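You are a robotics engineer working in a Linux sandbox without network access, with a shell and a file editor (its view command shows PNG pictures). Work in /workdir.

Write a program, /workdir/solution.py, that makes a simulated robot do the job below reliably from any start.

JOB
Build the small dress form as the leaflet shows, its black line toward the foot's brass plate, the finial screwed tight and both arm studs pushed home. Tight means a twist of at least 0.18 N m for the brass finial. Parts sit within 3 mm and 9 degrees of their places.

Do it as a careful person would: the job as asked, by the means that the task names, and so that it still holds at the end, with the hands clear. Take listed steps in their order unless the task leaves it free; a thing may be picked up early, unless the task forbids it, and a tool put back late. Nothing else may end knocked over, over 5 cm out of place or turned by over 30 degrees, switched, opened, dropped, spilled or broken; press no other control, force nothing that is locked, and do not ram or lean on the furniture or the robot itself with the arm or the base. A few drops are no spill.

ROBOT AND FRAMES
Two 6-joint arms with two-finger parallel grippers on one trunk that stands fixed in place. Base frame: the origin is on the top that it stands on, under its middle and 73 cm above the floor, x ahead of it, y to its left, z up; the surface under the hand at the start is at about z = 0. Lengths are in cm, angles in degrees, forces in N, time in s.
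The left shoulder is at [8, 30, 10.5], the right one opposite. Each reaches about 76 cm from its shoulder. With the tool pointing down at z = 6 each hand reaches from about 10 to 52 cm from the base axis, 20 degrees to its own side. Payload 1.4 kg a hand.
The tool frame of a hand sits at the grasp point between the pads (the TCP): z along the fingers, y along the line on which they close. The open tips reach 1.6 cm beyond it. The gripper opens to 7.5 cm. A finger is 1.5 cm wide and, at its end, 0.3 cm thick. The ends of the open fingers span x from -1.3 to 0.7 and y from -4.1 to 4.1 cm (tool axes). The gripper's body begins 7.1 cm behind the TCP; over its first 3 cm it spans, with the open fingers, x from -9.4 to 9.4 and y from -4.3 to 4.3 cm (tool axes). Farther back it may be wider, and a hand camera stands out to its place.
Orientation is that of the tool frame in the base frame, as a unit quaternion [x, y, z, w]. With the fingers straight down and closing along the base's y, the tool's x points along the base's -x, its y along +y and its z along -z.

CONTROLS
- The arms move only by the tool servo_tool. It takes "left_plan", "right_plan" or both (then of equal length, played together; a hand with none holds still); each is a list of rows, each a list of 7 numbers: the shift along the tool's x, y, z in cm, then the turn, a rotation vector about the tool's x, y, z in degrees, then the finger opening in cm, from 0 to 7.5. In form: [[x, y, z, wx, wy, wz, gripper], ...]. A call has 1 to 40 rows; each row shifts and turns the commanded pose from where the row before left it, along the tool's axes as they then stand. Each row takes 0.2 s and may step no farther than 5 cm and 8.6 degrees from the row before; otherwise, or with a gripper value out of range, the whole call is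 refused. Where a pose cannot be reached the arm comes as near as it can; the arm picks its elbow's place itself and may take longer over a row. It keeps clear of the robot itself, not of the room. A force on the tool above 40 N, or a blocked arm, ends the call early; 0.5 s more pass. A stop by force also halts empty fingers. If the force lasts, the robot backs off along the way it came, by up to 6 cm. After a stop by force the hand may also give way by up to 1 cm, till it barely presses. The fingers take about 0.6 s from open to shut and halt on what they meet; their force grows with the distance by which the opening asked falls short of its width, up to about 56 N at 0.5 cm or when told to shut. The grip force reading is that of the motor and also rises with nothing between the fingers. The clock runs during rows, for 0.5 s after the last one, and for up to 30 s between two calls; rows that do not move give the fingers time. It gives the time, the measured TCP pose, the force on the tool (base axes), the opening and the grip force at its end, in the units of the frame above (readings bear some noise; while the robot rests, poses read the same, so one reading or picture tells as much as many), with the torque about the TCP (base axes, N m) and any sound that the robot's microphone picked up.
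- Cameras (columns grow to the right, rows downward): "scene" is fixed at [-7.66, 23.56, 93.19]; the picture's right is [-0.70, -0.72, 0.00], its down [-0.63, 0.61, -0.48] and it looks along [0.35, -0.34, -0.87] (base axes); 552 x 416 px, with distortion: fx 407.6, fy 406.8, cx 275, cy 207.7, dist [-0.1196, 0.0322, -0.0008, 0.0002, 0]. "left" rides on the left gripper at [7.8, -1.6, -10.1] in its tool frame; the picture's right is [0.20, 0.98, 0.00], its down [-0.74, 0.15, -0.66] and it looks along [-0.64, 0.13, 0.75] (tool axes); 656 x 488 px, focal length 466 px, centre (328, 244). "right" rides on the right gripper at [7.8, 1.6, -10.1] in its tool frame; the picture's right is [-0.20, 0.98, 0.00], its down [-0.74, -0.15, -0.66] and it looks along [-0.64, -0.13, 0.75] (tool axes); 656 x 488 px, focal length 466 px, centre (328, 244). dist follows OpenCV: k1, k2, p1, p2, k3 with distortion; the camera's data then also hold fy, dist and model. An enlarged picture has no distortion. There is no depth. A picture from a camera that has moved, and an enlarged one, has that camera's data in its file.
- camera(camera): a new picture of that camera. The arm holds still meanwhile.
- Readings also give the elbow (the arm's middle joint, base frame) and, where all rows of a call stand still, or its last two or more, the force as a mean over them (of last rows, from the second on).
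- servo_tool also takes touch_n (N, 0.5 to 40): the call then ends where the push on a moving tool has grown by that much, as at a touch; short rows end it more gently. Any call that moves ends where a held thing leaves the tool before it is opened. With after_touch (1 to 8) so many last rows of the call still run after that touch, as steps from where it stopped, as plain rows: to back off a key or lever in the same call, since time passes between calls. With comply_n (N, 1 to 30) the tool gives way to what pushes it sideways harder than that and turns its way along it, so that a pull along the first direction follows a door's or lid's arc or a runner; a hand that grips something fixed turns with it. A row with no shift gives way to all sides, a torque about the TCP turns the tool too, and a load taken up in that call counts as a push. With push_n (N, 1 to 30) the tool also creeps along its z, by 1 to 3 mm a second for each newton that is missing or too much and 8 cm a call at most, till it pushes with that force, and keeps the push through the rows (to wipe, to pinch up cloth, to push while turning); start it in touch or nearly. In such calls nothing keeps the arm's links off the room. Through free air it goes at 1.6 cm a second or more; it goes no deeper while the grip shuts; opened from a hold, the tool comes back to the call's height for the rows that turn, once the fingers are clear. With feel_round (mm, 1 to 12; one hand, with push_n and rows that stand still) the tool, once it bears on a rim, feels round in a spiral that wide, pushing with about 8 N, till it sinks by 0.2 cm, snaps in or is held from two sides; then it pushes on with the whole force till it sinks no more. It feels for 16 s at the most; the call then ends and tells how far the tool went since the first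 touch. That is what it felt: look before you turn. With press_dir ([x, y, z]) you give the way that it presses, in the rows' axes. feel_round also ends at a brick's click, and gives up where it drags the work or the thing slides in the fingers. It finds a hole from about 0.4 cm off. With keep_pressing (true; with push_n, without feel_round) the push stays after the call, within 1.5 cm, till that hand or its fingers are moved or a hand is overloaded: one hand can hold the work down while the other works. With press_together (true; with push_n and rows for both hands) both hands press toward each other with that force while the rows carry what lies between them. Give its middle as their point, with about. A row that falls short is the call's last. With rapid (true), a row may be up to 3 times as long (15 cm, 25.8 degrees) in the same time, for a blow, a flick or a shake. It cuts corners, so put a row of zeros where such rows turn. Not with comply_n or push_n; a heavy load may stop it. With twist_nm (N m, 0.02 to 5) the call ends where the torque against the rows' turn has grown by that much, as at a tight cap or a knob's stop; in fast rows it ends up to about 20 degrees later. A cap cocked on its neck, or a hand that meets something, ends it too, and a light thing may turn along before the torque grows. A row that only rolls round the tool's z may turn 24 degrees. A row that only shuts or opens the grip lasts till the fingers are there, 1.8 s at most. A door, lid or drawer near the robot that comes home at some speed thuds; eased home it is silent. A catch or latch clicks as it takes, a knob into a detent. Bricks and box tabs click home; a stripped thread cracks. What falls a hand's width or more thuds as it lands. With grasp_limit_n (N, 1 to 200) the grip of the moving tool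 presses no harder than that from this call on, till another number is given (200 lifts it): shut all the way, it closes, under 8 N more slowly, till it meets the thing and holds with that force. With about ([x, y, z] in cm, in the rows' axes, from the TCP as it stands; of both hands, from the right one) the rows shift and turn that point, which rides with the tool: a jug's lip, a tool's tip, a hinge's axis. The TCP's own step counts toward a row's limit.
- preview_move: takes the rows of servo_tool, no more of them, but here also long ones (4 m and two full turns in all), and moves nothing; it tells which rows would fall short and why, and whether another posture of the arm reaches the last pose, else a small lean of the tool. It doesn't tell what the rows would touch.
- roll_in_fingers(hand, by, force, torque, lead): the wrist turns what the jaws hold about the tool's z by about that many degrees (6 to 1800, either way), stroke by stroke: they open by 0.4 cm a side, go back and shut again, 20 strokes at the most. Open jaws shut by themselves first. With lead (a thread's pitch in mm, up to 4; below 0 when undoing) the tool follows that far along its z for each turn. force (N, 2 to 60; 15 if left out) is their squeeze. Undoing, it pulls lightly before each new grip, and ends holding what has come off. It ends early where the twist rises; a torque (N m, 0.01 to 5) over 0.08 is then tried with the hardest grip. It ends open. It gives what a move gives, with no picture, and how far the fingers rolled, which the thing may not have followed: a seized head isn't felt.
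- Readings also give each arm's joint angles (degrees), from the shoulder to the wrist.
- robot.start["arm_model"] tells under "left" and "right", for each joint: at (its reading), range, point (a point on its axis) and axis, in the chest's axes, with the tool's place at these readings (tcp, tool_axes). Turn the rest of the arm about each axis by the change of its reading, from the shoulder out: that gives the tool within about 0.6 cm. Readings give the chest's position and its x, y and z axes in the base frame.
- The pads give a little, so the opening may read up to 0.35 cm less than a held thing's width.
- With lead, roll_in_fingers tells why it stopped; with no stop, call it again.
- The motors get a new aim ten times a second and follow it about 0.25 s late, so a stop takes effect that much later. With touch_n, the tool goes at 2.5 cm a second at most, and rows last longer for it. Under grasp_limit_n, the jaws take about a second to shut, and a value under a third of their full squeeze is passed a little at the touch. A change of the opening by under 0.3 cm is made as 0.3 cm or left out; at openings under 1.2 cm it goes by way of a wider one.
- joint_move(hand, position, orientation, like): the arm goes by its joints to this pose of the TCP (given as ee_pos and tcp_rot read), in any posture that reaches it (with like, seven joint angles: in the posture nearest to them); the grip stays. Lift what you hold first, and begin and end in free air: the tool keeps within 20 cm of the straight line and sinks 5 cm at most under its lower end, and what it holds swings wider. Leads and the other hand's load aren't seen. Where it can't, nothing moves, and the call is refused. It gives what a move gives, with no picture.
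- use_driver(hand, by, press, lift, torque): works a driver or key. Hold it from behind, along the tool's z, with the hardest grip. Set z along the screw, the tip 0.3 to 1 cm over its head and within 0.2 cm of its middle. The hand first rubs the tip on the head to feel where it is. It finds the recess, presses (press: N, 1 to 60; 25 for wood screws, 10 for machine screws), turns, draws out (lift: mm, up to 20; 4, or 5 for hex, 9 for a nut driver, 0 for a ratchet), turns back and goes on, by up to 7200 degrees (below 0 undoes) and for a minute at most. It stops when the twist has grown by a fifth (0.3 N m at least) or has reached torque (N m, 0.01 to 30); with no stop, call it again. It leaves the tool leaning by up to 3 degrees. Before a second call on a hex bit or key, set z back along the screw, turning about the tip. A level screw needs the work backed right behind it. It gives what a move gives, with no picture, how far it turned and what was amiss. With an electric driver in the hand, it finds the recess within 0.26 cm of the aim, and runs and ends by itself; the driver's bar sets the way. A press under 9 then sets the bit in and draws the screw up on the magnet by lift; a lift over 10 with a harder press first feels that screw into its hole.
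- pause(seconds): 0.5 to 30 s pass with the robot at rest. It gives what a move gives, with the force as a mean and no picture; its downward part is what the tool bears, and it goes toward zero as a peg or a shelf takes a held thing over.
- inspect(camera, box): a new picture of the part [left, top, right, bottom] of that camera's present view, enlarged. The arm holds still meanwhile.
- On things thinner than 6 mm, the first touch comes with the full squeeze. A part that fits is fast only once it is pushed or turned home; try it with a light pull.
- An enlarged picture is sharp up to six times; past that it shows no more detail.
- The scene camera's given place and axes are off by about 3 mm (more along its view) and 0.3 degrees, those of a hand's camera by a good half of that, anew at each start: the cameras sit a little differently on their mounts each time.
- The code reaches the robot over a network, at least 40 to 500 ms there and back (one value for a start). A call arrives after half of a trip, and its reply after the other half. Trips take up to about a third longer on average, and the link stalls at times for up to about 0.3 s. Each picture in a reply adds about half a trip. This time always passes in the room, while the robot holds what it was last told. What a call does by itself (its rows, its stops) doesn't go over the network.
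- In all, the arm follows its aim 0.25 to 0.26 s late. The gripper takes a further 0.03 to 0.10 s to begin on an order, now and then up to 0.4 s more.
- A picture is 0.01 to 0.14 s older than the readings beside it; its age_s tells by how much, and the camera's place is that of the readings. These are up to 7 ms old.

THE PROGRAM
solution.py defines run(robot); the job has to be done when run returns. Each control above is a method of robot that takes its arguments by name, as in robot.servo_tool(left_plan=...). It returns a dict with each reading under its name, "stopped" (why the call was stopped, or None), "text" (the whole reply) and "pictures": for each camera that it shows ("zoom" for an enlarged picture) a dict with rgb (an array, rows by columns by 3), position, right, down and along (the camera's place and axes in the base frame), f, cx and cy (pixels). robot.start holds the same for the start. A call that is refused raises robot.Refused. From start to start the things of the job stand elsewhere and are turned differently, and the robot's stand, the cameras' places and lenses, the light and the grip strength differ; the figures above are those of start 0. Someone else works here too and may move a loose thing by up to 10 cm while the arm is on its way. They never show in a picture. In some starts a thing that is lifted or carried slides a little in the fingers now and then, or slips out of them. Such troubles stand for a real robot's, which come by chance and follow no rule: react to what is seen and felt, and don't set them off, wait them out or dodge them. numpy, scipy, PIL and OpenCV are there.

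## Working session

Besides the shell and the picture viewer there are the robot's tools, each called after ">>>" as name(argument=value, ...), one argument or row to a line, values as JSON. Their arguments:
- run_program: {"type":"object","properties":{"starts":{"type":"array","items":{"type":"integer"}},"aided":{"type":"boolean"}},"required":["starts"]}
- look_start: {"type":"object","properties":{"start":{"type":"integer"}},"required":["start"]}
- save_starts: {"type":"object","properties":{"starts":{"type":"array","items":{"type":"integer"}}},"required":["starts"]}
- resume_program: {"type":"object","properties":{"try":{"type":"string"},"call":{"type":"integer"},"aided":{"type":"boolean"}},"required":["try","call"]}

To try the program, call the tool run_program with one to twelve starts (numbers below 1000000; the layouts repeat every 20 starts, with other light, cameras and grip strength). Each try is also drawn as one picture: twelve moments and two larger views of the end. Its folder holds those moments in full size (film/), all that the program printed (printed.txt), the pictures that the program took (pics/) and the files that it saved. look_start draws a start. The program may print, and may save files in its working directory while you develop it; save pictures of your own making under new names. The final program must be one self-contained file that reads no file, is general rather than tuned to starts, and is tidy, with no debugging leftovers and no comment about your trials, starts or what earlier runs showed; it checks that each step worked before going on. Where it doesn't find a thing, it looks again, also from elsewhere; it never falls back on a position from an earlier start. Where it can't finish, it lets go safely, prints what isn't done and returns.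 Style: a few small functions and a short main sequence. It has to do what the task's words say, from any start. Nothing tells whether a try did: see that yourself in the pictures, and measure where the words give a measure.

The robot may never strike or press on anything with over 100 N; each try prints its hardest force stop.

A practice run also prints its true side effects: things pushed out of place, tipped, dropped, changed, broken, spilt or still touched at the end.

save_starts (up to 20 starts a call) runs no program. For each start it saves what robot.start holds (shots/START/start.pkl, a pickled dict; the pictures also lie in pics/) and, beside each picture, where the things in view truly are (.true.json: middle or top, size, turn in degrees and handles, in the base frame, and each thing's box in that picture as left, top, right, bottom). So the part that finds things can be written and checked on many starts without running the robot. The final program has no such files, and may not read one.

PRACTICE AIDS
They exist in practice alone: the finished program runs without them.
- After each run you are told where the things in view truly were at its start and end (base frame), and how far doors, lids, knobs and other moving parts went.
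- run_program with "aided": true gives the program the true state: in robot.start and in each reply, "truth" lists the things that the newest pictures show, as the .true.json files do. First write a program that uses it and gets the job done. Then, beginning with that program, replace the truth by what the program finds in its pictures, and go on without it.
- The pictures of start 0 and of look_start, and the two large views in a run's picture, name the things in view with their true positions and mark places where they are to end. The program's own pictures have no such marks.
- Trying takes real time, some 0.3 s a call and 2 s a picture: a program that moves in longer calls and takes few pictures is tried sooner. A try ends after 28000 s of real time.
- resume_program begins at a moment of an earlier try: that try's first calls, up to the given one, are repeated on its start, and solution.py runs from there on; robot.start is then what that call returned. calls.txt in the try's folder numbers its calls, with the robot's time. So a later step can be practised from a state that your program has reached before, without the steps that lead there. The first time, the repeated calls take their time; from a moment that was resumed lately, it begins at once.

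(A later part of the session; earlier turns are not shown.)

```bash
cd /workdir; cat src/stud.py
```

```text
# ---------------------------------------------------------------- the finial

TIGHT = 0.31
BEARING = (0, 0, -6)


def orbit_of(arm, place):
    """Grasps of the finial all round its axis, as far as the arm gets in one clockwise sweep."""
    radial = np.degrees(np.arctan2(*(place[:3, 3] - BASE[arm.hand])[1::-1])) - heading_of(place)
    grasps = np.array([grasp_of("finial", radial + by, 62, behind=-0.7, height=1.9) for by in range(70, -71, -5)])
    good = arm.fits(place @ grasps, spare=12, opening=5.5, skip=tuple(SEATS), alone=True)
    runs = np.split(np.arange(len(good)), np.flatnonzero(np.diff(good)) + 1)
    return grasps[max(runs, key=lambda run: good[run].sum())] if good.any() else grasps[:0]


def start_finial(cell):
    """Set the finial on the column's thread and give it the first turn."""
    arm, top = fetch(cell, "finial"), cell.places["foot"] @ up(26.8)

    def at(tip, height, by):
        return pose(tip[:3, 3], top[:3, :3]) @ pose([0, 0, height], rot(2, by)) @ inv(arm.hold)

    def sight():
        tip = line_up(arm, top)
        dev_log("finial on", (arm.tool @ arm.hold - tip)[:3, 3], quiet=True)  #dev
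        return tip, (arm.tool @ arm.hold - tip)[:3, 3]

    turns = np.arange(50, -61, -5)
    turns = turns[arm.joints(at(top, 1.4, turns))[1] > 8]
    rest(arm.other)
    arm.travel(at(top, 2.5, 0))
    vantage([arm.other], *watching(arm, top, at(top, 0, [turns[0], 0, turns[-1]])))
    for attempt in range(12):
        arm.go((at(top, 1, turns[0]), 0, 5))
        tip, aside = sight()[0], 0.12 * (attempt > 1) * rot(2, 137 * attempt)[:, 0]
        for _ in range(3):
            aim = pose(aside) @ tip
            arm.settle(at(aim, 1.2, turns[0]), at(aim, 0.3, turns[0]), 0.08)
            tip, miss = sight()
            if np.hypot(*(miss - aside)[:2]) < 0.1:
                break
        arm.go((at(aim, -0.3, turns[0]), 0, 4), (at(aim, -0.5, turns[0]), (0, 0, -2.5), 4))
        if sight()[1][2] < -0.15:
            arm.go(*[(at(aim, -0.5, by), (0, 0, -3.5), 2) for by in turns])
            if sight()[1][2] < -0.38:
                let_go(arm, 5.5, top @ up(-0.6))
                return arm.go((backed(arm.aim, 3), 0, 4))
        arm.go((up(1.5) @ arm.aim, 0, 4))
    raise Trouble("the finial does not take the thread")


def go_to_finial(cell):
    """Bring the better placed hand round the finial, to the end of its sweep; returns the arm and the sweep's grasps."""
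    finial = cell.places["finial"]
    arm = max(cell.arms, key=lambda arm: len(orbit_of(arm, finial)))
    grasps = orbit_of(arm, finial)
    rest(arm.other)
    arm.jaws(5.5)
    arm.travel(up(2) @ finial @ backed(grasps[len(grasps) // 2], 2))
    arm.go(*[(finial @ grasp, 0, 1) for grasp in grasps[len(grasps) // 2:]])
    return arm, grasps


def sweep_back(arm, finial, grasps):
    """Go back round the finial with open fingers; returns its place as seen from both ends of the sweep."""
    first = arm.look()
    arm.go(*[(finial @ grasp, 0, 1) for grasp in grasps[::-1]])
    moved = triangulate([first, arm.look()], {"finial": finial}, finial[:3, 3])
    return pose((moved @ finial)[:3, 3], finial[:3, :3])


def screw_in(cell, arm, axis, grasps):
    """One clockwise stroke, bearing down to keep the foot still; at each halt, the twist beyond the free thread's."""
    arm.settle(up(0.5) @ axis @ grasps[0], axis @ grasps[0], 0.3)
    arm.jaws(0)
    arm.go((arm.aim, BEARING, 3))
    at, gain = 0, 0
    while at < len(grasps) - 1:
        part = axis @ grasps[at + 1:at + (3 if gain > 0.1 else 7)]
        arm.go(*[(tool, BEARING, 1) for tool in part], (part[-1], BEARING, 3))
        at, twist = at + len(part), arm.reply[arm.hand + "_moment"][2]
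        gain = twist - np.median([free for near, free in cell.twists[:36] if abs(near - at) < 5] or 0.1)
        cell.twists.append((at, twist))
        yield gain


def watch_foot(arms, keep_off=()):
    """Take a hand to where its camera sees the foot's brass plate."""
    foot = arms[0].places["foot"]
    return vantage(arms, "foot", apply(foot, [0, -2, 2])[0], lambda sights: 2 - 2 * sights @ foot[:3, 1], keep_off)


def follow_foot(cell, watcher):
    """Take note of how the foot has turned or slid; returns its heading."""
    before = cell.places["foot"]
    if watcher:
        locate(watcher, "foot")
    after = cell.places["foot"]
    middle = (after if gap(before, after)[0] > 1 else before)[:3, 3]
    put(cell.places, company(cell.places, "foot"), upright(middle, heading_of(after)))
    return heading_of(after)


def tighten_finial(cell):
    """Screw the finial down until the twist is well above what is asked, or so high that the whole foot turns."""
    arm, grasps = go_to_finial(cell)
    axis = cell.places["finial"]
    foot_heading = partial(follow_foot, cell, watch_foot([arm.other], axis @ grasps[::3]))
    heading, gains, tight = foot_heading(), [0, 0], False
    for _ in range(700 // len(grasps)):
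        axis = sweep_back(arm, axis, grasps)
        n = len(gains)  #dev
        for gain in screw_in(cell, arm, axis, grasps):
            gains.append(gain)
            steady = np.mean(gains[-3:])
            tight = steady > TIGHT or gain > TIGHT + 0.09 or steady > 0.15 and wrap(foot_heading() - heading) < -5
            if tight:
                break
        dev_log("stroke", axis[:3, 3], np.array(gains[n:]), cell.twists[-1][1], arm.width, truly(cell, "foot") if RAW and (tight or gain > 0.1) else "", quiet=True)  #dev
        arm.go((nudge(arm.aim, axis[:3, 3], np.array([0, 0, 0, 0, 0, 4.0 * tight])), 0, 3))
        arm.jaws(5.5)
        if tight:
            foot_heading()
            cell.places["finial"] = cell.places["foot"] @ up(SEATS["finial"])
            return arm.go((backed(arm.aim, 3), 0, 4))
    raise Trouble("the finial does not come tight")


# ---------------------------------------------------------------- the arm studs

STUD_LEAN = 12
SPINS = np.arange(-60, 61, 10)
# Ways to work a stud in: down, aside and lean.
WIGGLE = [(0, 0, (0, -6)), (0, 0, (5, -2)), (0, 0, (-5, -2)), (-0.4, 0, (0, -2)), (0, 0.5, (0, -2)),
          (0, -0.5, (0, -2)), (0, 0, (0, -2))]
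PRESSERS = np.array([pose([0, 0, PIN + 0.25 + abs(slant) / 100], rot(2, roll) @ rot(1, 180 - slant)) @ pose([-0.1, 0, -1.55])
                     for roll in range(0, 360, 6) for slant in range(-24, 25, 4)])


def stud_holes(cell):
    """Each stud's hole; the first is on the left arm's side."""
    return dict(zip(STUDS[::-1], sorted(cell.places["shoulder"] @ STUD_HOLES, key=lambda hole: -hole[1, 3])))


def spin_costs(arm, hole, grasp):
    """How awkward it is to start a stud with a grasp, for each turn of the hand about the hole's axis."""
    leaning = hole @ pose([(0, 0, -1.6), (0, 0, -1), (0, 0, 3), (-2.5, 0, 3)], rot(1, [-6, STUD_LEAN, 0, 0]))
    tools = leaning @ (spun(SPINS) @ grasp)[:, None]
    return 2 * strain(arm, tools, 3.5, ("shoulder", "bust", "neck", *STUDS)) + np.abs(SPINS) / 200


def starting_grips(cell, hole):
    return [grip for arm in cell.arms for tilt in (56, 45, 32)
            for grip in stud_grips(arm, 0, tilt, spin_costs(arm, hole, stud_grasp(0, tilt)).min())]


def bare_hole(views, hole, least=0.8):
    """Where the views that face a stud hole show it; None if they show no hole."""
    views = [view for view in views if unit(view.eye - hole[:3, 3]) @ hole[:3, 2] > 0.4]
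    with suppress(Lost):
        return pose((triangulate(views, {"hole": hole}, hole[:3, 3], least, (*SEATS, *STUDS)) @ hole)[:3, 3], hole[:3, :3])


def sight_hole(arm, hole):
    """Look past the stud in the hand at its hole."""
    tool = hole @ up(2.5) @ inv(arm.hold)
    arm.go((pose(2.5 * (tool @ arm.mount)[:3, 1]) @ tool, 0, 6))
    views = both_views(arm, side_on=True)
    with suppress(Lost):
        hole = pose((triangulate(views, stack(arm.places), hole[:3, 3]) @ hole)[:3, 3], hole[:3, :3])
    seen = bare_hole(views[:1], hole, 0.68)
    return hole if seen is None else seen


def stud_leg(arm, mouth, height, down=0.0, side=0.0, lean=(0, -2), push=0.0, rows=4):
    return mouth @ pose([down, side, height], turn([*lean, 0])) @ inv(arm.hold), -push * mouth[:3, 2], rows


def holds_hand(arm, mouth):
    """Wiggle a stud into the hole under its tip. If it is in, it keeps the hand from going up or down: returns that height."""
    leg, heights = partial(stud_leg, arm, mouth), []
    arm.go(*[leg(-1.8, *way, 3) for way in WIGGLE])
    for down in (1, -1):
        arm.go(leg(-1.3, down, push=1.5, rows=7))
        heights.append((arm.tool @ arm.hold - mouth)[2, 3])
    arm.go(leg(-1.3, push=1.5))
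    dev_log("caught", np.array(heights), true_studs(arm), quiet=True)  #dev
    if np.ptp(heights) < 0.22 and -1.2 < np.mean(heights) < 0.45:
        return np.mean(heights)


def work_in(arm, mouth, hole):
    """Work a stud in and make good how it has swung in the fingers; returns whether it is in.

    A stud that is in is not drawn back for another try, as it would drag the form along."""
    leg, height = partial(stud_leg, arm, mouth), None
    with suppress(OutOfReach, Lost):
        for tolerance in (0.5, 0.65, 0.8, 0.8):
            height = holds_hand(arm, mouth)
            if height is None:
                return False
            if height < -0.2:
                holds = swing(np.arange(-20, 21)) @ arm.hold
                arm.hold = holds[np.abs((arm.tool @ (holds - arm.hold))[:, 2, 3] + height).argmin()]
                continue
            miss = (inv(line_up(arm, hole)) @ arm.tool @ arm.hold)[:2, 3]
            dev_log("miss", miss, quiet=True)  #dev
            if np.hypot(*miss) < tolerance:
                break
        arm.go(*[leg(-1.8, *way, 3) for way in WIGGLE], leg(-1.3, -0.1, push=0.5))
    return height is not None


def start_stud(cell, name):
    """Get a stud far enough into its hole to stay: lean it, slide it down over the hole and work it in."""
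    arm, leaning = fetch(cell, name, starting_grips(cell, stud_holes(cell)[name])), (0, STUD_LEAN)
    for asides in ((0, 0), (0, 0.2), (-0.2, 0), (0.4, -0.4)):
        follow_foot(cell, watch_foot([arm.other], [arm.tool]))
        hole = stud_holes(cell)[name]
        costs, leg = spin_costs(arm, hole, inv(arm.hold)), partial(stud_leg, arm, hole)
        if costs.min() == np.inf:
            raise Trouble(f"{name} is held the wrong way for its hole")
        arm.hold = arm.hold @ spun(-SPINS[costs.argmin()])
        rest(arm.other)
        arm.travel(leg(3, -2)[0])
        vantage([arm.other], *watching(arm, hole, [leg(3, -2)[0], leg(-1.8)[0], leg(1, lean=leaning)[0]]))
        for aside in asides:
            hold, mouth = arm.hold, sight_hole(arm, hole) @ pose([0, aside, 0])
            if gap(hold, arm.hold)[1] > 10:
                break
            arm.settle(*[stud_leg(arm, mouth, height, -0.5, 0, leaning)[0] for height in (1.5, 0.6)])
            dev_log("hole", (inv(hole) @ mouth)[:3, 3], true_studs(cell), quiet=True)  #dev
            mouth = mouth @ up(-(inv(hole) @ mouth)[2, 3])
            leg = partial(stud_leg, arm, mouth)
            arm.go(leg(-1, -0.5, 0, leaning, 1, 7), leg(-1.1, 0.8, 0, leaning, 1.5, 9),
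                   leg(-1.3, 0.4, 0, (3, 6), 1.5), leg(-1.5, 0.1, 0, (-3, 0), 2))
            if work_in(arm, mouth, hole):
                arm.go((arm.tool, 0, 3))
                let_go(arm, 3.5, hole @ up(-0.4))
                return arm.go((pose(3.5 * hole[:3, 2]) @ arm.aim, 0, 6))
            arm.go(leg(2, rows=6))
        arm.go((pose(3 * hole[:3, 2]) @ arm.aim, 0, 4))
    raise Trouble(f"{name} does not go into its hole")


def best_presser(arm, hole):
    """The grip in line with a hole under which the arm's joints bend least when it presses."""
    tools = hole @ up(np.array([-2.6, 3.6])) @ PRESSERS[:, None]
    q, reach = arm.joints(tools)
    good = np.flatnonzero(reach.min(1) > 6)
    moved = forward(arm.hand, q[good, :1] + 0.01 * np.eye(7, 6, -1)) @ [0, 0, 1.6, 1]
    levers = (moved[:, 1:] - moved[:, :1]) @ hole[:, 2] / np.radians(0.01)
    costs = (levers**2 / arm.GAINS).sum(1) / 10 + (1 - reach[good].min(1) / 15).clip(0)
    for k in np.argsort(costs)[:10]:
        if strain(arm, tools[good[k], None], 3.6, ("shoulder", "bust", *STUDS))[0] < np.inf:
            return Grip(arm, PRESSERS[good[k]], 3.6, costs[k])
    return Grip(arm, None, 0, np.inf)


def sight_stud(arm, name, stud, hole):
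    """Where a stud sits in its hole, or with no name where one would sit if it were sunk flush."""
    view, face = arm.look(), stud @ up(PIN + 0.25)
    bare = bare_hole([view], hole if name else face)
    if bare is None and name:
        moved = triangulate([view], {name: stud}, face[:3, 3], 0, SEATS)
        return pose((moved @ face - face)[:3, 3]) @ stud
    if name:
        arm.places[name] = settled(name, hole @ up(4))
        raise Lost(name)
    return stud if bare is None else bare @ up(-PIN - 0.25)


def face_hole(arm, hole, name):
    """Bring a hand before the stud in a hole, or shut before the bare hole; returns its poses at the touch and at the end."""
    home, grip = hole @ up(-PIN if name else -PIN - 0.25), best_presser(arm, hole)
    if grip.grasp is None:
        raise OutOfReach(f"the {arm.hand} hand cannot press on the form's side")
    stud = arm.places.get(name, home)
    arm.jaws(grip.opening if name else 0)
    arm.travel(hole @ up(3.6) @ grip.grasp)
    for distance in (3, 2):
        arm.go((stud @ up(distance) @ grip.grasp, 0, 4))
        stud = sight_stud(arm, name, stud, hole)
    arm.settle(stud @ up(1.7) @ grip.grasp, stud @ up(0 if name else 0.6) @ grip.grasp)
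    return stud @ grip.grasp, stud @ up((inv(stud) @ home)[2, 3]) @ grip.grasp


def press_studs(cell, force):
    """Squeeze the form between both hands, which pushes the studs in it home."""
    holes = list(stud_holes(cell).values())
    names = [name if name in company(cell.places, "foot") else None for name in stud_holes(cell)]
    rest(cell.right)
    hands = [(arm, hole[:3, 2], *face_hole(arm, hole, name)) for arm, hole, name in zip(cell.arms, holes, names)]
    for arm in cell.arms:
        arm.jaws(0)
    for step, share in enumerate((*np.linspace(0, 1, 11), *np.linspace(0.87, 0, 8))):
        for arm, outward, touch, home in hands[::(-1)**step]:
            arm.go((between(touch, home, [min(step / 6, 1)])[0], -force * share * outward, 3))
        dev_log("press", share, [((arm.tool - home)[:3, 3] @ holes[0][:3, :3], round(arm.reply[arm.hand + "_contact_force"] @ outward)) for arm, outward, touch, home in hands], quiet=True)  #dev
    for arm, name in zip(cell.arms, names):
        if name:
            arm.jaws(3.6)
    for arm, outward, _, home in hands:
        arm.go((pose(5 * outward) @ home, 0, 6))


def crown(places):
    """The dark and the brass part on top of the form."""
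    return {name: places[name] for name in ("neck plate", "finial")}


def stands_out(cell, name):
    """How far a stud is from home, as seen from the form's front or back."""
    home = stud_holes(cell)[name] @ up(-PIN)
    arm = vantage(cell.arms, "foot", home[:3, 3] + [0, 0, 2], lambda sights: 9 * np.abs(sights @ home[:3, 2] + 0.1))
    if not arm:
        raise Trouble(f"no place to look at {name} from")
    view = arm.look()
    tie(view, crown(cell.places))
    spread = (*(0.08 + 0.8 * np.abs(home[:3, 2])), 2, 2, 2)
    found = fit([view], MESHES[name], [home @ up(0.4)], 1.2, spread, (name,))
    dev_fit(view, name, found)  #dev
    dev_log("stands out", NF[0], name, found.score, (inv(home) @ found.pose)[:3, 3], true_studs(cell), quiet=True)  #dev
    if found.score < 0.35:
        raise Trouble(f"cannot see how far {name} is in")
    return (inv(home) @ found.pose)[2, 3]


def fit_stud(cell, name):
    if name not in company(cell.places, "foot"):
        start_stud(cell, name)
    for force, near in ((29, 0.16), (34, 0.2), (37, 0.28)):
        follow_foot(cell, watch_foot(cell.arms))
        press_studs(cell, force)
        left = stands_out(cell, name)
        cell.places[name] = stud_holes(cell)[name] @ up(np.clip(left, 0, 1.2) - PIN)
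        if left < near:
            return
    raise Trouble(f"{name} does not go home")
```

```bash
cd /workdir; echo "def lean_from_sides(c): return None" >> tools/sim.py; rm -rf keep/src065; cp -r src keep/src065
```

```text
(no output)
```

>>> run_program(
  starts=[220,222,224,226,227,229,230,231,232,233,235,239],
  aided=true,
)

```text
start 220: the program ran to its end; ended at 693 s after 556 calls; force stops 0; side effects: none; picture: runs/065_start220/film.png
truly, at the start (base frame, cm): black foot middle [30.9, -14.8, 1.7], turned -86.0 degrees; column middle [44.6, -30.4, 13.5], turned -88.0 degrees; turned stem middle [32.9, 1.0, 1.9], turned -143.0 degrees; hem plate middle [18.3, 0.6, 0.4], turned 5.0 degrees; hip section middle [43.9, -0.6, 1.8], turned -45.0 degrees; waist section middle [49.5, -47.7, 1.6], turned 113.0 degrees; rib section middle [15.9, -17.2, 1.0], turned 27.0 degrees; bust section middle [12.7, 15.7, 1.3], turned -77.0 degrees; shoulder section middle [28.2, 21.3, 1.7], turned -120.0 degrees; neck section middle [47.9, -18.8, 0.9], turned 86.0 degrees; neck plate middle [34.4, -46.6, 0.4], turned -144.0 degrees; arm stud middle [37.7, -28.7, 4.0], turned 92.0 degrees; dress form leaflet middle [62.0, -1.0, 13.3], turned -93.0 degrees; parts holder middle [41.6, -30.5, 2.5], turned -88.0 degrees
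truly, at the end (base frame, cm): turned stem middle [27.2, -26.7, 1.9], turned -41.0 degrees; hem plate middle [30.1, -38.5, 0.4], turned -86.0 degrees; hip section middle [43.9, -0.6, 1.8], turned -45.0 degrees; waist section middle [49.5, -47.7, 1.6], turned 113.0 degrees; rib section middle [15.9, -17.2, 1.0], turned 27.0 degrees; bust section middle [12.7, 15.7, 1.3], turned -77.0 degrees; shoulder section middle [28.2, 21.3, 1.7], turned -120.0 degrees; neck section middle [47.9, -18.8, 0.9], turned 86.0 degrees; neck plate middle [34.4, -46.6, 0.4], turned -144.0 degrees; arm stud middle [38.4, -28.7, 4.0], turned 143.0 degrees; parts holder middle [42.2, -30.4, 2.5], turned -88.0 degrees
DROPPED 7.49 {'column': ([40.6, 0.8, 4.1], -101.0, 83)}
TROUBLE 1 325 506.80 the column is not where it was < set_column2 set_column join line_up both_views look_at_load
TROUBLE 2 432 586.20 cannot find the column < recover find_column
TROUBLE 3 445 609.90 the column is not where it was < set_column2 set_column fetch take close_on look_down_at locate
TROUBLE 4 548 683.50 cannot find the column < recover find_column
Stopped: cannot find the column. Not done: set the column, thread the stem, thread the hem plate, thread the hip, thread the waist, thread the rib, thread the bust, thread the shoulder, thread the neck, thread the neck plate, start the finial, tighten the finial, push stud 1 home, push stud 2 home, leave the holder at its place, stand the form upright.

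start 222: the program ran to its end; ended at 2944 s after 2295 calls; force stops 0; side effects: none; picture: runs/065_start222/film.png
truly, at the start (base frame, cm): black foot middle [34.3, -14.5, 1.7], turned -91.0 degrees; column middle [46.5, -36.8, 13.5], turned -109.0 degrees; turned stem middle [23.0, -18.7, 1.9], turned -11.0 degrees; hem plate middle [21.3, 5.2, 0.4], turned -163.0 degrees; hip section middle [47.5, 20.8, 1.8], turned 103.0 degrees; waist section middle [11.0, -48.3, 1.6], turned 57.0 degrees; rib section middle [21.0, -4.6, 1.0], turned -20.0 degrees; bust section middle [31.3, 13.1, 1.3], turned 84.0 degrees; shoulder section middle [33.9, 1.8, 1.7], turned 15.0 degrees; neck section middle [32.4, -50.8, 0.9], turned 29.0 degrees; arm stud middle [40.7, -32.8, 4.0], turned 71.0 degrees; arm stud middle [39.5, -36.4, 4.0], turned 71.0 degrees; brass finial middle [43.5, -47.2, 1.4], turned -173.0 degrees; parts holder middle [43.7, -35.8, 2.5], turned -109.0 degrees; dress form leaflet middle [63.6, -15.7, 13.3], turned -91.0 degrees
truly, at the end (base frame, cm): black foot middle [25.6, -2.5, 1.7], turned -76.0 degrees; turned stem middle [25.6, -2.4, 5.7], turned -1.0 degrees; hem plate middle [25.6, -2.4, 8.0], turned -76.0 degrees; hip section middle [25.8, -2.3, 10.1], turned -76.0 degrees; waist section middle [25.7, -2.4, 13.5], turned -77.0 degrees; rib section middle [25.4, -2.5, 16.1], turned -77.0 degrees; bust section middle [25.2, -2.5, 18.4], turned -76.0 degrees; shoulder section middle [25.4, -2.4, 21.4], turned -77.0 degrees; neck section middle [25.6, -2.4, 24.0], turned 145.0 degrees; neck plate middle [25.6, -2.4, 25.2], turned 178.0 degrees; arm stud middle [24.7, 1.3, 21.0], turned -166.0 degrees; arm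 stud middle [26.4, -6.1, 21.0], turned 13.0 degrees; brass finial middle [25.6, -2.4, 27.0], turned 100.0 degrees; parts holder middle [44.4, -36.1, 2.5], turned -108.0 degrees
TROUBLE 1 437 676.40 the hem plate is not where it was < thread fetch take close_on locate
found again hem plate [ 24.62 -13.08   0.  ] 0.00
LEANS [array([0.01, 0.03, 0.  ]), array([ 0.02, -0.02,  0.  ])]
The dress form is built.

start 224: the program ran to its end; ended at 1668 s after 1115 calls; force stops 0; side effects: none; picture: runs/065_start224/film.png
truly, at the start (base frame, cm): black foot middle [32.3, -12.3, 1.7], turned 0.0 degrees; column middle [40.6, -32.3, 13.5], turned -104.0 degrees; turned stem middle [23.6, -38.2, 1.9], turned 118.0 degrees; hem plate middle [14.4, -2.0, 0.4], turned -63.0 degrees; hip section middle [46.9, 5.4, 1.8], turned 61.0 degrees; waist section middle [43.5, -47.4, 1.6], turned -129.0 degrees; rib section middle [47.0, -11.5, 1.0], turned 152.0 degrees; bust section middle [27.8, 2.1, 1.3], turned 160.0 degrees; shoulder section middle [35.5, 11.7, 1.7], turned -5.0 degrees; neck section middle [58.6, -45.5, 0.9], turned 167.0 degrees; neck plate middle [12.8, -37.0, 0.4], turned -8.0 degrees; arm stud middle [34.4, -28.8, 4.0], turned 78.0 degrees; arm stud middle [33.5, -32.4, 4.0], turned 76.0 degrees; brass finial middle [51.7, -32.1, 1.4], turned -81.0 degrees; parts holder middle [37.7, -31.5, 2.5], turned -104.0 degrees; dress form leaflet middle [64.4, -7.7, 13.3], turned -90.0 degrees
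truly, at the end (base frame, cm): black foot middle [27.7, -1.6, 1.7], turned -78.0 degrees; column middle [43.4, -7.1, 1.5], turned -122.0 degrees; turned stem middle [23.6, -38.2, 1.9], turned 118.0 degrees; hem plate middle [14.4, -2.0, 0.4], turned -63.0 degrees; hip section middle [46.9, 5.4, 1.8], turned 61.0 degrees; waist section middle [43.5, -47.4, 1.6], turned -129.0 degrees; rib section middle [46.4, -12.6, 1.0], turned 151.0 degrees; bust section middle [25.8, -23.3, 1.3], turned 22.0 degrees; shoulder section middle [35.5, 11.7, 1.7], turned -5.0 degrees; neck section middle [58.6, -45.5, 0.9], turned 167.0 degrees; arm stud middle [35.0, -28.9, 4.0], turned 125.0 degrees; arm stud middle [34.1, -32.5, 4.0], turned 32.0 degrees; brass finial middle [51.7, -32.1, 1.4], turned -81.0 degrees; parts holder middle [38.3, -31.6, 2.5], turned -104.0 degrees
DROPPED -8.04 {'column': ([43.4, -7.1, 1.5], -122.0, 95)}
TROUBLE 1 281 530.40 the column is not where it was < set_column2 set_column join line_up both_views look_at_load
found column 6 0.46 0.64 [36.21 -1.    1.  ] 91.59
TROUBLE 2 417 704.40 the column is not where it was < set_column2 set_column fetch take close_on locate
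found column 7 0.43 0.76 [44.25 -7.34  1.13] 91.72
TROUBLE 3 586 945.70 the column is not where it was < set_column2 set_column fetch bring take close_on locate
found column 7 0.44 0.76 [44.24 -7.34  1.13] 91.74
TROUBLE 4 761 1188.30 the column is not where it was < set_column2 set_column fetch bring take close_on locate
found column 7 0.43 0.76 [44.25 -7.34  1.13] 91.71
TROUBLE 5 936 1430.50 the column is not where it was < set_column2 set_column fetch bring take close_on locate
TROUBLE 6 1105 1647.30 cannot find the column < recover find_column
Stopped: cannot find the column. Not done: set the column, thread the stem, thread the hem plate, thread the hip, thread the waist, thread the rib, thread the bust, thread the shoulder, thread the neck, thread the neck plate, start the finial, tighten the finial, push stud 1 home, push stud 2 home, leave the holder at its place, stand the form upright.

start 226: the program ran to its end; ended at 2984 s after 2364 calls; force stops 0; side effects: none; picture: runs/065_start226/film.png
truly, at the start (base frame, cm): black foot middle [33.3, 13.4, 1.7], turned -73.0 degrees; column middle [32.0, -12.0, 13.5], turned -90.0 degrees; turned stem middle [35.8, 0.0, 1.9], turned 169.0 degrees; hem plate middle [10.8, 11.1, 0.4], turned -137.0 degrees; hip section middle [51.5, 43.2, 1.8], turned 142.0 degrees; waist section middle [14.2, -14.1, 1.6], turned 105.0 degrees; rib section middle [47.7, 13.3, 1.0], turned -12.0 degrees; bust section middle [18.0, 22.6, 1.3], turned -52.0 degrees; shoulder section middle [28.3, 36.4, 1.7], turned -163.0 degrees; neck section middle [41.8, -17.4, 0.9], turned -55.0 degrees; neck plate middle [33.2, -31.9, 0.4], turned 100.0 degrees; arm stud middle [25.1, -10.1, 4.0], turned 90.0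 degrees; arm stud middle [25.2, -13.9, 4.0], turned 90.0 degrees; brass finial middle [41.4, -2.7, 1.4], turned 65.0 degrees; parts holder middle [29.0, -12.0, 2.5], turned -90.0 degrees; dress form leaflet middle [63.5, 10.7, 13.3], turned -91.0 degrees
truly, at the end (base frame, cm): black foot middle [20.5, 1.6, 1.7], turned -96.0 degrees; turned stem middle [20.5, 1.7, 5.7], turned -170.0 degrees; hem plate middle [20.6, 1.7, 8.0], turned -96.0 degrees; hip section middle [20.8, 1.7, 10.1], turned -96.0 degrees; waist section middle [20.6, 1.7, 13.5], turned -96.0 degrees; rib section middle [20.4, 1.7, 16.1], turned -96.0 degrees; bust section middle [20.2, 1.7, 18.4], turned -96.0 degrees; shoulder section middle [20.4, 1.7, 21.4], turned -97.0 degrees; neck section middle [20.6, 1.7, 24.0], turned -50.0 degrees; neck plate middle [20.6, 1.7, 25.2], turned -13.0 degrees; arm stud middle [21.0, 5.5, 21.0], turned 174.0 degrees; arm stud middle [20.1, -2.1, 21.0], turned 173.0 degrees; brass finial middle [20.5, 1.6, 27.0], turned -39.0 degrees
DROPPED -97.40 {'column': ([17.7, -16.2, 1.4], 85.0, 93)}
TROUBLE 1 211 358.20 the column is not where it was < set_column2 set_column join line_up both_views look_at_load
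found column 0 0.55 0.96 [ 17.34 -15.82   1.35] 93.43
LEANS [array([ 0.05, -0.01,  0.  ]), array([ 0.04, -0.13, -0.  ])]
The dress form is built.

start 227: the program ran to its end; ended at 3978 s after 2691 calls; force stops 0; side effects: none; picture: runs/065_start227/film.png
truly, at the start (base frame, cm): black foot middle [35.1, 9.3, 1.7], turned 178.0 degrees; column middle [42.1, -4.9, 13.5], turned -85.0 degrees; turned stem middle [33.4, 29.1, 1.9], turned -134.0 degrees; hem plate middle [4.2, 15.2, 0.4], turned 164.0 degrees; hip section middle [22.2, 18.7, 1.8], turned -98.0 degrees; waist section middle [19.0, -29.3, 1.6], turned 149.0 degrees; rib section middle [23.4, -1.2, 1.0], turned -87.0 degrees; bust section middle [24.7, 40.5, 1.3], turned 33.0 degrees; shoulder section middle [35.9, 37.7, 1.7], turned 48.0 degrees; neck section middle [33.3, -17.8, 0.9], turned 18.0 degrees; neck plate middle [26.2, -11.6, 0.4], turned -130.0 degrees; arm stud middle [35.2, -3.7, 4.0], turned 95.0 degrees; arm stud middle [35.5, -7.4, 4.0], turned 95.0 degrees; brass finial middle [49.6, -18.7, 1.4], turned 76.0 degrees; parts holder middle [39.1, -5.2, 2.5], turned -85.0 degrees; dress form leaflet middle [59.1, 9.4, 13.3], turned -91.0 degrees
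truly, at the end (base frame, cm): black foot middle [20.3, 1.3, 1.7], turned 103.0 degrees; turned stem middle [20.3, 1.2, 5.7], turned -158.0 degrees; hem plate middle [20.3, 1.3, 8.0], turned 103.0 degrees; hip section middle [20.1, 1.2, 10.2], turned 102.0 degrees; waist section middle [20.3, 1.3, 13.6], turned 102.0 degrees; rib section middle [20.5, 1.3, 16.1], turned 101.0 degrees; bust section middle [20.7, 1.3, 18.4], turned 101.0 degrees; shoulder section middle [20.4, 1.2, 21.4], turned 102.0 degrees; neck section middle [20.4, 1.3, 24.0], turned 9.0 degrees; neck plate middle [20.4, 1.3, 25.2], turned -158.0 degrees; arm stud middle [19.5, 4.9, 21.1], turned -168.0 degrees; arm stud middle [21.1, -2.5, 21.0], turned 14.0 degrees; brass finial middle [20.3, 1.2, 27.0], turned 32.0 degrees
DROPPED -104.73 {'column': ([16.2, -15.9, 1.4], 75.0, 94)}
TROUBLE 1 327 662.90 the column is not where it was < set_column2 set_column join line_up both_views look_at_load
found column 0 0.57 0.85 [ 16.4  -15.4    1.34] 93.45
TROUBLE 2 752 1287.80 the hip is not where it was < thread fetch take close_on locate
found again hip [32.72 19.65  0.  ] 0.00
TROUBLE 3 2145 3242.90 something holds the right hand off < fit_stud start_stud settle
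LEANS [array([0.56, 0.24, 0.  ]), array([ 0.56, -0.04, -0.  ])]
LEANS [array([-0.04,  0.15,  0.  ]), array([-0.09, -0.21, -0.  ])]
The dress form is built.

start 229: the program ran to its end; ended at 2785 s after 2388 calls; force stops 0; side effects: none; picture: runs/065_start229/film.png
truly, at the start (base frame, cm): black foot middle [38.6, -11.9, 1.7], turned 95.0 degrees; column middle [38.0, -32.7, 13.5], turned -107.0 degrees; turned stem middle [17.8, -52.0, 1.9], turned -29.0 degrees; hem plate middle [14.6, -7.2, 0.4], turned 65.0 degrees; hip section middle [49.6, 21.6, 1.8], turned 100.0 degrees; waist section middle [42.0, -50.7, 1.6], turned -144.0 degrees; rib section middle [9.5, 7.8, 1.0], turned -59.0 degrees; bust section middle [37.5, 13.8, 1.3], turned 167.0 degrees; shoulder section middle [37.3, 26.3, 1.7], turned -42.0 degrees; neck section middle [19.2, -23.8, 0.9], turned 145.0 degrees; neck plate middle [16.4, -38.1, 0.4], turned -73.0 degrees; arm stud middle [32.1, -28.9, 4.0], turned 72.0 degrees; brass finial middle [29.4, -47.5, 1.4], turned -146.0 degrees; parts holder middle [35.2, -31.8, 2.5], turned -107.0 degrees
truly, at the end (base frame, cm): black foot middle [26.2, 0.2, 1.7], turned 77.0 degrees; column middle [26.2, 0.2, 14.1], turned -102.0 degrees; turned stem middle [26.2, 0.2, 5.7], turned 57.0 degrees; hem plate middle [26.2, 0.2, 8.0], turned 75.0 degrees; hip section middle [26.0, 0.3, 10.1], turned 75.0 degrees; waist section middle [26.2, 0.2, 13.5], turned 78.0 degrees; rib section middle [26.4, 0.2, 16.1], turned 76.0 degrees; bust section middle [26.6, 0.1, 18.4], turned 76.0 degrees; shoulder section middle [26.4, 0.2, 21.4], turned 76.0 degrees; neck section middle [26.2, 0.2, 24.0], turned 178.0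 degrees; neck plate middle [26.2, 0.3, 25.2], turned 46.0 degrees; arm stud middle [27.2, 3.9, 21.0], turned 37.0 degrees; arm stud middle [25.3, -3.5, 21.0], turned -14.0 degrees; brass finial middle [26.2, 0.2, 27.0], turned -178.0 degrees; parts holder middle [35.8, -31.4, 2.5], turned -110.0 degrees
TROUBLE 1 241 399.40 the stem is not where it was < thread fetch take close_on locate
found again stem [ 24.49 -51.25   0.  ] 0.00
TROUBLE 2 688 945.70 the rib is not where it was < thread fetch bring drag locate
found again rib [12.31 11.32  0.  ] 0.00
   ! left 1255.90 ['stopped in row 5 (left hand): the held thing left the tool; the commanded pose is now the measured one']
TROUBLE 3 951 1256.60 left arm: stopped in row 5 (left hand): the held thing left the tool; the commanded pose is now the measured one < thread fetch bring set_down travel play
found again shoulder [36.02 25.41  0.  ] 0.00
LEANS [array([-0.09, -0.03,  0.  ]), array([-0.09,  0.15, -0.  ])]
The dress form is built.

start 230: the program ran to its end; ended at 3712 s after 2619 calls; force stops 0; side effects: fm arm0 on the floor; picture: runs/065_start230/film.png
truly, at the start (base frame, cm): black foot middle [44.3, 10.8, 1.7], turned -153.0 degrees; column middle [29.0, -5.0, 13.5], turned -135.0 degrees; turned stem middle [8.6, 4.7, 1.9], turned -72.0 degrees; hem plate middle [33.1, 23.3, 0.4], turned 47.0 degrees; hip section middle [42.4, 33.3, 1.8], turned -53.0 degrees; waist section middle [17.8, -11.5, 1.6], turned 42.0 degrees; rib section middle [24.8, 13.7, 1.0], turned -18.0 degrees; bust section middle [30.1, 51.4, 1.3], turned -95.0 degrees; shoulder section middle [60.3, 21.2, 1.7], turned -22.0 degrees; neck section middle [39.0, -2.6, 0.9], turned 108.0 degrees; neck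 plate middle [16.3, 1.2, 0.4], turned -1.0 degrees; arm stud middle [25.5, 1.2, 4.0], turned 45.0 degrees; arm stud middle [22.9, -1.5, 4.0], turned 45.0 degrees; brass finial middle [31.7, -21.3, 1.4], turned -42.0 degrees; parts holder middle [26.9, -2.8, 2.5], turned -135.0 degrees; dress form leaflet middle [58.9, -3.6, 13.3], turned -136.0 degrees
truly, at the end (base frame, cm): black foot middle [30.0, 13.8, 1.7], turned 117.0 degrees; hem plate middle [30.3, 13.7, 8.0], turned -64.0 degrees; hip section middle [30.2, 13.6, 10.2], turned 117.0 degrees; waist section middle [30.5, 13.6, 13.6], turned 116.0 degrees; bust section middle [31.2, 13.8, 18.4], turned 117.0 degrees; shoulder section middle [31.1, 13.6, 21.4], turned 117.0 degrees; neck plate middle [31.1, 13.5, 25.2], turned 13.0 degrees; arm stud middle [32.7, 10.2, 20.9], turned 31.0 degrees; brass finial middle [31.1, 13.5, 27.0], turned -110.0 degrees
TROUBLE 1 171 266.80 the foot is not where it was < place_foot bring take close_on locate
found again foot [41.45 19.79  0.  ] 0.00
TROUBLE 2 2319 2879.60 the left arm cannot reach along that line < fit_stud start_stud go course
   ! left 2900.10 ['heard: thud', 'stopped in row 4 (left hand): the held thing left the tool; the commanded pose is now the measured one']
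TROUBLE 3 2334 2901.00 left arm: stopped in row 4 (left hand): the held thing left the tool; the commanded pose is now the measured one < recover put_aside set_down go play
TROUBLE 4 2461 3261.10 cannot find the stud 2 < recover find_again
TROUBLE 5 2475 3304.20 the stud 2 is not where it was < stand_up look_over
TROUBLE 6 2611 3690.00 cannot find the stud 2 < recover find_again
Stopped: cannot find the stud 2. Not done: push stud 2 home, leave the holder at its place, stand the form upright.

start 231: the program ran to its end; ended at 2913 s after 2360 calls; force stops 0; side effects: none; picture: runs/065_start231/film.png
truly, at the start (base frame, cm): black foot middle [36.5, 17.0, 1.7], turned -89.0 degrees; column middle [47.1, -5.1, 13.5], turned -98.0 degrees; turned stem middle [26.7, -25.4, 1.9], turned -101.0 degrees; hem plate middle [22.4, 17.3, 0.4], turned 108.0 degrees; hip section middle [49.2, 52.7, 1.8], turned -162.0 degrees; waist section middle [48.0, -21.8, 1.6], turned 171.0 degrees; rib section middle [19.9, 35.6, 1.0], turned 61.0 degrees; bust section middle [33.9, 40.2, 1.3], turned -23.0 degrees; shoulder section middle [46.1, 41.7, 1.7], turned 97.0 degrees; neck section middle [23.5, -13.2, 0.9], turned 89.0 degrees; neck plate middle [25.9, -3.4, 0.4], turned -57.0 degrees; arm stud middle [40.6, -2.2, 4.0], turned 82.0 degrees; arm stud middle [40.1, -5.9, 4.0], turned 82.0 degrees; brass finial middle [23.7, 6.9, 1.4], turned -129.0 degrees; dress form leaflet middle [62.6, 19.4, 13.3], turned -90.0 degrees; parts holder middle [44.1, -4.6, 2.5], turned -98.0 degrees
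truly, at the end (base frame, cm): black foot middle [22.5, 0.2, 1.7], turned -79.0 degrees; column middle [22.5, 0.2, 14.1], turned -81.0 degrees; turned stem middle [22.5, 0.2, 5.7], turned -126.0 degrees; hem plate middle [22.5, 0.2, 8.0], turned 99.0 degrees; hip section middle [22.7, 0.2, 10.1], turned -81.0 degrees; waist section middle [22.5, 0.2, 13.5], turned -82.0 degrees; rib section middle [22.3, 0.1, 16.1], turned -82.0 degrees; bust section middle [22.1, 0.1, 18.4], turned -83.0 degrees; shoulder section middle [22.3, 0.2, 21.4], turned -83.0 degrees; neck section middle [22.4, 0.2, 24.0], turned 60.0 degrees; neck plate middle [22.4, 0.2, 25.2], turned -97.0 degrees; arm stud middle [22.0, 4.1, 21.0], turned 172.0 degrees; brass finial middle [22.5, 0.2, 27.0], turned 33.0 degrees
   ! right 2191.10 ['heard: thud']
TROUBLE 1 1995 2428.00 the stud 1 is not where it was < fit_stud press_studs face_hole sight_stud
found again stud 1 [35.2  13.41  2.8 ] 180.00
TROUBLE 2 2031 2543.30 the stud 1 is not where it was < stand_up look_over
found again stud 1 [35.08 13.22  2.8 ] 180.00
TROUBLE 3 2082 2626.10 the left arm does not reach there < stand_up bring set_down travel
TROUBLE 4 2139 2683.20 the left arm does not reach there < stand_up bring set_down travel
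TROUBLE 5 2171 2708.60 the stud 1 is not where it was < stand_up look_over
found again stud 1 [36.45 13.01  2.8 ] 180.00
LEANS [array([0.11, 0.07, 0.  ]), array([-0.06,  0.16, -0.  ])]
The dress form is built.

start 232: the program ran to its end; ended at 533 s after 320 calls; force stops 0; side effects: none; picture: runs/065_start232/film.png
truly, at the start (base frame, cm): black foot middle [35.2, 14.7, 1.7], turned 12.0 degrees; column middle [34.4, -7.4, 13.5], turned -125.0 degrees; turned stem middle [43.7, -8.8, 1.9], turned -120.0 degrees; hem plate middle [26.9, 35.9, 0.4], turned -135.0 degrees; hip section middle [46.5, 49.8, 1.8], turned -153.0 degrees; waist section middle [60.0, -18.9, 1.6], turned -76.0 degrees; rib section middle [40.7, 29.9, 1.0], turned 76.0 degrees; bust section middle [9.7, 45.8, 1.3], turned -166.0 degrees; shoulder section middle [23.3, 47.7, 1.7], turned -140.0 degrees; neck section middle [30.4, -16.9, 0.9], turned -128.0 degrees; neck plate middle [16.8, 2.2, 0.4], turned -129.0 degrees; arm stud middle [29.9, -2.0, 4.0], turned 55.0 degrees; arm stud middle [27.8, -5.1, 4.0], turned 55.0 degrees; brass finial middle [19.9, -16.9, 1.4], turned -141.0 degrees; parts holder middle [32.0, -5.7, 2.5], turned -125.0 degrees; dress form leaflet middle [64.1, 15.3, 13.3], turned -89.0 degrees
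truly, at the end (base frame, cm): black foot middle [20.1, 3.8, 1.7], turned -67.0 degrees; column middle [26.0, 24.3, 1.0], turned -142.0 degrees; turned stem middle [43.7, -8.8, 1.9], turned -120.0 degrees; hem plate middle [26.9, 35.9, 0.4], turned -135.0 degrees; hip section middle [46.5, 49.8, 1.8], turned -153.0 degrees; waist section middle [60.0, -18.9, 1.6], turned -76.0 degrees; rib section middle [40.7, 29.9, 1.0], turned 76.0 degrees; bust section middle [9.7, 45.8, 1.3], turned -166.0 degrees; shoulder section middle [23.3, 47.7, 1.7], turned -140.0 degrees; neck section middle [30.4, -16.9, 0.9], turned -128.0 degrees; neck plate middle [24.6, -19.2, 0.4], turned -89.0 degrees; arm stud middle [30.1, -1.8, 4.0], turned 75.0 degrees; arm stud middle [28.0, -5.0, 4.0], turned 30.0 degrees; brass finial middle [19.9, -16.9, 1.4], turned -141.0 degrees
DROPPED 88.06 {'column': ([26.0, 24.3, 1.0], -142.0, 92)}
TROUBLE 1 246 446.60 the column is not where it was < set_column2 set_column join line_up both_views look_at_load
found column 0 0.55 1.00 [25.5  24.41  0.99] 91.88
TROUBLE 2 274 468.60 no way to take the column < set_column2 set_column fetch bring next_move
TROUBLE 3 280 484.20 no way to take the column < set_column2 set_column fetch bring next_move
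TROUBLE 4 286 490.90 no way to take the column < set_column2 set_column fetch bring next_move
TROUBLE 5 292 497.80 no way to take the column < set_column2 set_column fetch bring next_move
TROUBLE 6 298 504.50 no way to take the column < set_column2 set_column fetch bring next_move
TROUBLE 7 304 511.40 no way to take the column < set_column2 set_column fetch bring next_move
TROUBLE 8 310 518.10 no way to take the column < set_column2 set_column fetch bring next_move
Stopped: no way to take the column. Not done: set the column, thread the stem, thread the hem plate, thread the hip, thread the waist, thread the rib, thread the bust, thread the shoulder, thread the neck, thread the neck plate, start the finial, tighten the finial, push stud 1 home, push stud 2 home, leave the holder at its place, stand the form upright.

start 233: the program ran to its end; ended at 2652 s after 2347 calls; force stops 0; side effects: none; picture: runs/065_start233/film.png
truly, at the start (base frame, cm): black foot middle [22.0, -1.8, 1.7], turned -77.0 degrees; column middle [32.9, -24.1, 13.5], turned -94.0 degrees; turned stem middle [55.0, -36.2, 1.9], turned 54.0 degrees; hem plate middle [13.9, 15.0, 0.4], turned -7.0 degrees; hip section middle [37.8, 31.8, 1.8], turned -140.0 degrees; waist section middle [28.7, -44.8, 1.6], turned -148.0 degrees; rib section middle [46.2, -16.6, 1.0], turned -110.0 degrees; shoulder section middle [38.4, -0.1, 1.7], turned -45.0 degrees; neck section middle [15.0, -15.4, 0.9], turned 69.0 degrees; neck plate middle [42.2, -34.5, 0.4], turned 83.0 degrees; arm stud middle [26.3, -21.7, 4.0], turned 86.0 degrees; arm stud middle [26.0, -25.5, 4.0], turned 86.0 degrees; brass finial middle [43.2, -27.8, 1.4], turned 24.0 degrees; parts holder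 middle [29.9, -23.9, 2.5], turned -94.0 degrees; dress form leaflet middle [61.8, 7.6, 13.3], turned -90.0 degrees
truly, at the end (base frame, cm): black foot middle [26.1, -2.2, 1.7], turned -80.0 degrees; column middle [26.1, -2.2, 14.1], turned 100.0 degrees; turned stem middle [26.1, -2.2, 5.7], turned 112.0 degrees; hem plate middle [26.1, -2.2, 8.0], turned -81.0 degrees; hip section middle [26.3, -2.2, 10.1], turned -82.0 degrees; waist section middle [26.1, -2.2, 13.5], turned -82.0 degrees; rib section middle [25.9, -2.2, 16.1], turned -82.0 degrees; bust section middle [25.7, -2.3, 18.4], turned -82.0 degrees; shoulder section middle [25.9, -2.3, 21.4], turned -82.0 degrees; neck section middle [26.1, -2.2, 24.0], turned 0.0 degrees; neck plate middle [26.1, -2.2, 25.2], turned 77.0 degrees; arm stud middle [25.5, 1.5, 21.1], turned -171.0 degrees; arm stud middle [26.7, -6.0, 21.0], turned 8.0 degrees; brass finial middle [26.1, -2.2, 27.0], turned -61.0 degrees; parts holder middle [29.9, -24.2, 2.5], turned -96.0 degrees
DROPPED -59.60 {'column': ([39.8, -16.3, 1.0], 9.0, 92)}
TROUBLE 1 204 311.20 the column is not where it was < set_column2 set_column join line_up both_views look_at_load
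found column 2 0.64 0.96 [ 39.59 -15.8    0.85] 91.57
LEANS [array([0.74, 0.19, 0.  ]), array([ 0.72,  0.18, -0.  ])]
LEANS [array([-0.02,  0.05,  0.  ]), array([-0.03,  0.04,  0.  ])]
The dress form is built.

start 235: the program ran to its end; ended at 2743 s after 2203 calls; force stops 0; side effects: none; picture: runs/065_start235/film.png
truly, at the start (base frame, cm): black foot middle [21.0, -6.6, 1.7], turned -151.0 degrees; column middle [37.9, -24.6, 13.5], turned -86.0 degrees; turned stem middle [26.9, 12.9, 1.9], turned -149.0 degrees; hem plate middle [13.6, 13.2, 0.4], turned -117.0 degrees; hip section middle [45.9, 23.2, 1.8], turned -112.0 degrees; waist section middle [22.4, -35.4, 1.6], turned -77.0 degrees; rib section middle [48.0, -3.3, 1.0], turned 73.0 degrees; bust section middle [23.1, 36.6, 1.3], turned 62.0 degrees; shoulder section middle [39.5, 13.4, 1.7], turned -4.0 degrees; neck section middle [39.2, 4.2, 0.9], turned -74.0 degrees; neck plate middle [47.9, -21.2, 0.4], turned -15.0 degrees; arm stud middle [30.9, -23.2, 4.0], turned 94.0 degrees; arm stud middle [31.2, -26.9, 4.0], turned 94.0 degrees; brass finial middle [33.7, -5.0, 1.4], turned -60.0 degrees; parts holder middle [34.9, -24.8, 2.5], turned -86.0 degrees; dress form leaflet middle [63.5, -3.8, 13.3], turned -90.0 degrees
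truly, at the end (base frame, cm): black foot middle [19.8, -2.2, 1.7], turned -104.0 degrees; column middle [19.8, -2.2, 14.1], turned -103.0 degrees; turned stem middle [19.8, -2.3, 5.7], turned 155.0 degrees; hem plate middle [19.8, -2.2, 8.0], turned 76.0 degrees; hip section middle [20.0, -2.3, 10.1], turned -104.0 degrees; waist section middle [19.8, -2.2, 13.5], turned -105.0 degrees; rib section middle [19.6, -2.2, 16.1], turned -105.0 degrees; bust section middle [19.4, -2.1, 18.4], turned -105.0 degrees; shoulder section middle [19.6, -2.2, 21.4], turned -106.0 degrees; neck section middle [19.8, -2.3, 24.0], turned -71.0 degrees; neck plate middle [19.8, -2.3, 25.2], turned 49.0 degrees; arm stud middle [20.8, 1.4, 21.0], turned 164.0 degrees; arm stud middle [18.8, -5.9, 21.0], turned -15.0 degrees; brass finial middle [19.8, -2.2, 27.0], turned -126.0 degrees; parts holder middle [34.9, -24.9, 2.5], turned -89.0 degrees
LEANS [array([ 0.07, -0.07,  0.  ]), array([-0.12,  0.02, -0.  ])]
The dress form is built.

start 239: the program ran to its end; ended at 3489 s after 2378 calls; force stops 0; side effects: none; picture: runs/065_start239/film.png
truly, at the start (base frame, cm): black foot middle [39.7, 1.6, 1.7], turned 109.0 degrees; column middle [36.9, -23.4, 13.5], turned -69.0 degrees; turned stem middle [31.8, -49.2, 1.9], turned 171.0 degrees; hem plate middle [18.6, -14.0, 0.4], turned 102.0 degrees; hip section middle [49.1, 29.9, 1.8], turned -163.0 degrees; waist section middle [55.9, -44.0, 1.6], turned 175.0 degrees; rib section middle [15.5, 19.7, 1.0], turned -15.0 degrees; bust section middle [32.4, 22.6, 1.3], turned 163.0 degrees; shoulder section middle [43.5, 16.7, 1.7], turned -106.0 degrees; neck section middle [26.0, -4.6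, 0.9], turned 107.0 degrees; neck plate middle [46.4, -26.4, 0.4], turned 65.0 degrees; arm stud middle [29.9, -24.2, 4.0], turned 111.0 degrees; brass finial middle [45.8, -11.0, 1.4], turned -31.0 degrees; parts holder middle [34.1, -24.5, 2.5], turned -69.0 degrees; dress form leaflet middle [63.7, -7.8, 13.3], turned -90.0 degrees
truly, at the end (base frame, cm): black foot middle [26.3, 2.1, 1.7], turned 78.0 degrees; turned stem middle [26.2, 2.1, 5.7], turned -148.0 degrees; hem plate middle [26.3, 2.0, 8.0], turned 78.0 degrees; hip section middle [26.1, 2.1, 10.2], turned 77.0 degrees; waist section middle [26.2, 2.1, 13.6], turned 77.0 degrees; rib section middle [26.5, 2.0, 16.1], turned 77.0 degrees; bust section middle [26.7, 1.9, 18.4], turned 76.0 degrees; shoulder section middle [26.4, 2.0, 21.4], turned 77.0 degrees; neck section middle [26.3, 2.0, 24.0], turned -143.0 degrees; neck plate middle [26.2, 2.0, 25.2], turned 146.0 degrees; arm stud middle [27.1, 5.8, 21.0], turned -16.0 degrees; arm stud middle [25.4, -1.6, 21.0], turned 167.0 degrees; brass finial middle [26.3, 2.1, 27.0], turned -50.0 degrees; parts holder middle [33.9, -25.6, 2.5], turned -71.0 degrees
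DROPPED -62.91 {'column': ([29.7, -15.3, 1.8], -93.0, 91)}
TROUBLE 1 262 493.30 the column is not where it was < set_column2 set_column join line_up both_views look_at_load
found column 0 0.52 1.00 [ 29.35 -14.78   1.76] 91.84
LEANS [array([-0.81,  0.18,  0.  ]), array([-0.91,  0.27, -0.  ])]
LEANS [array([ 0.02, -0.02,  0.  ]), array([-0.18,  0.09, -0.  ])]
The dress form is built.
```

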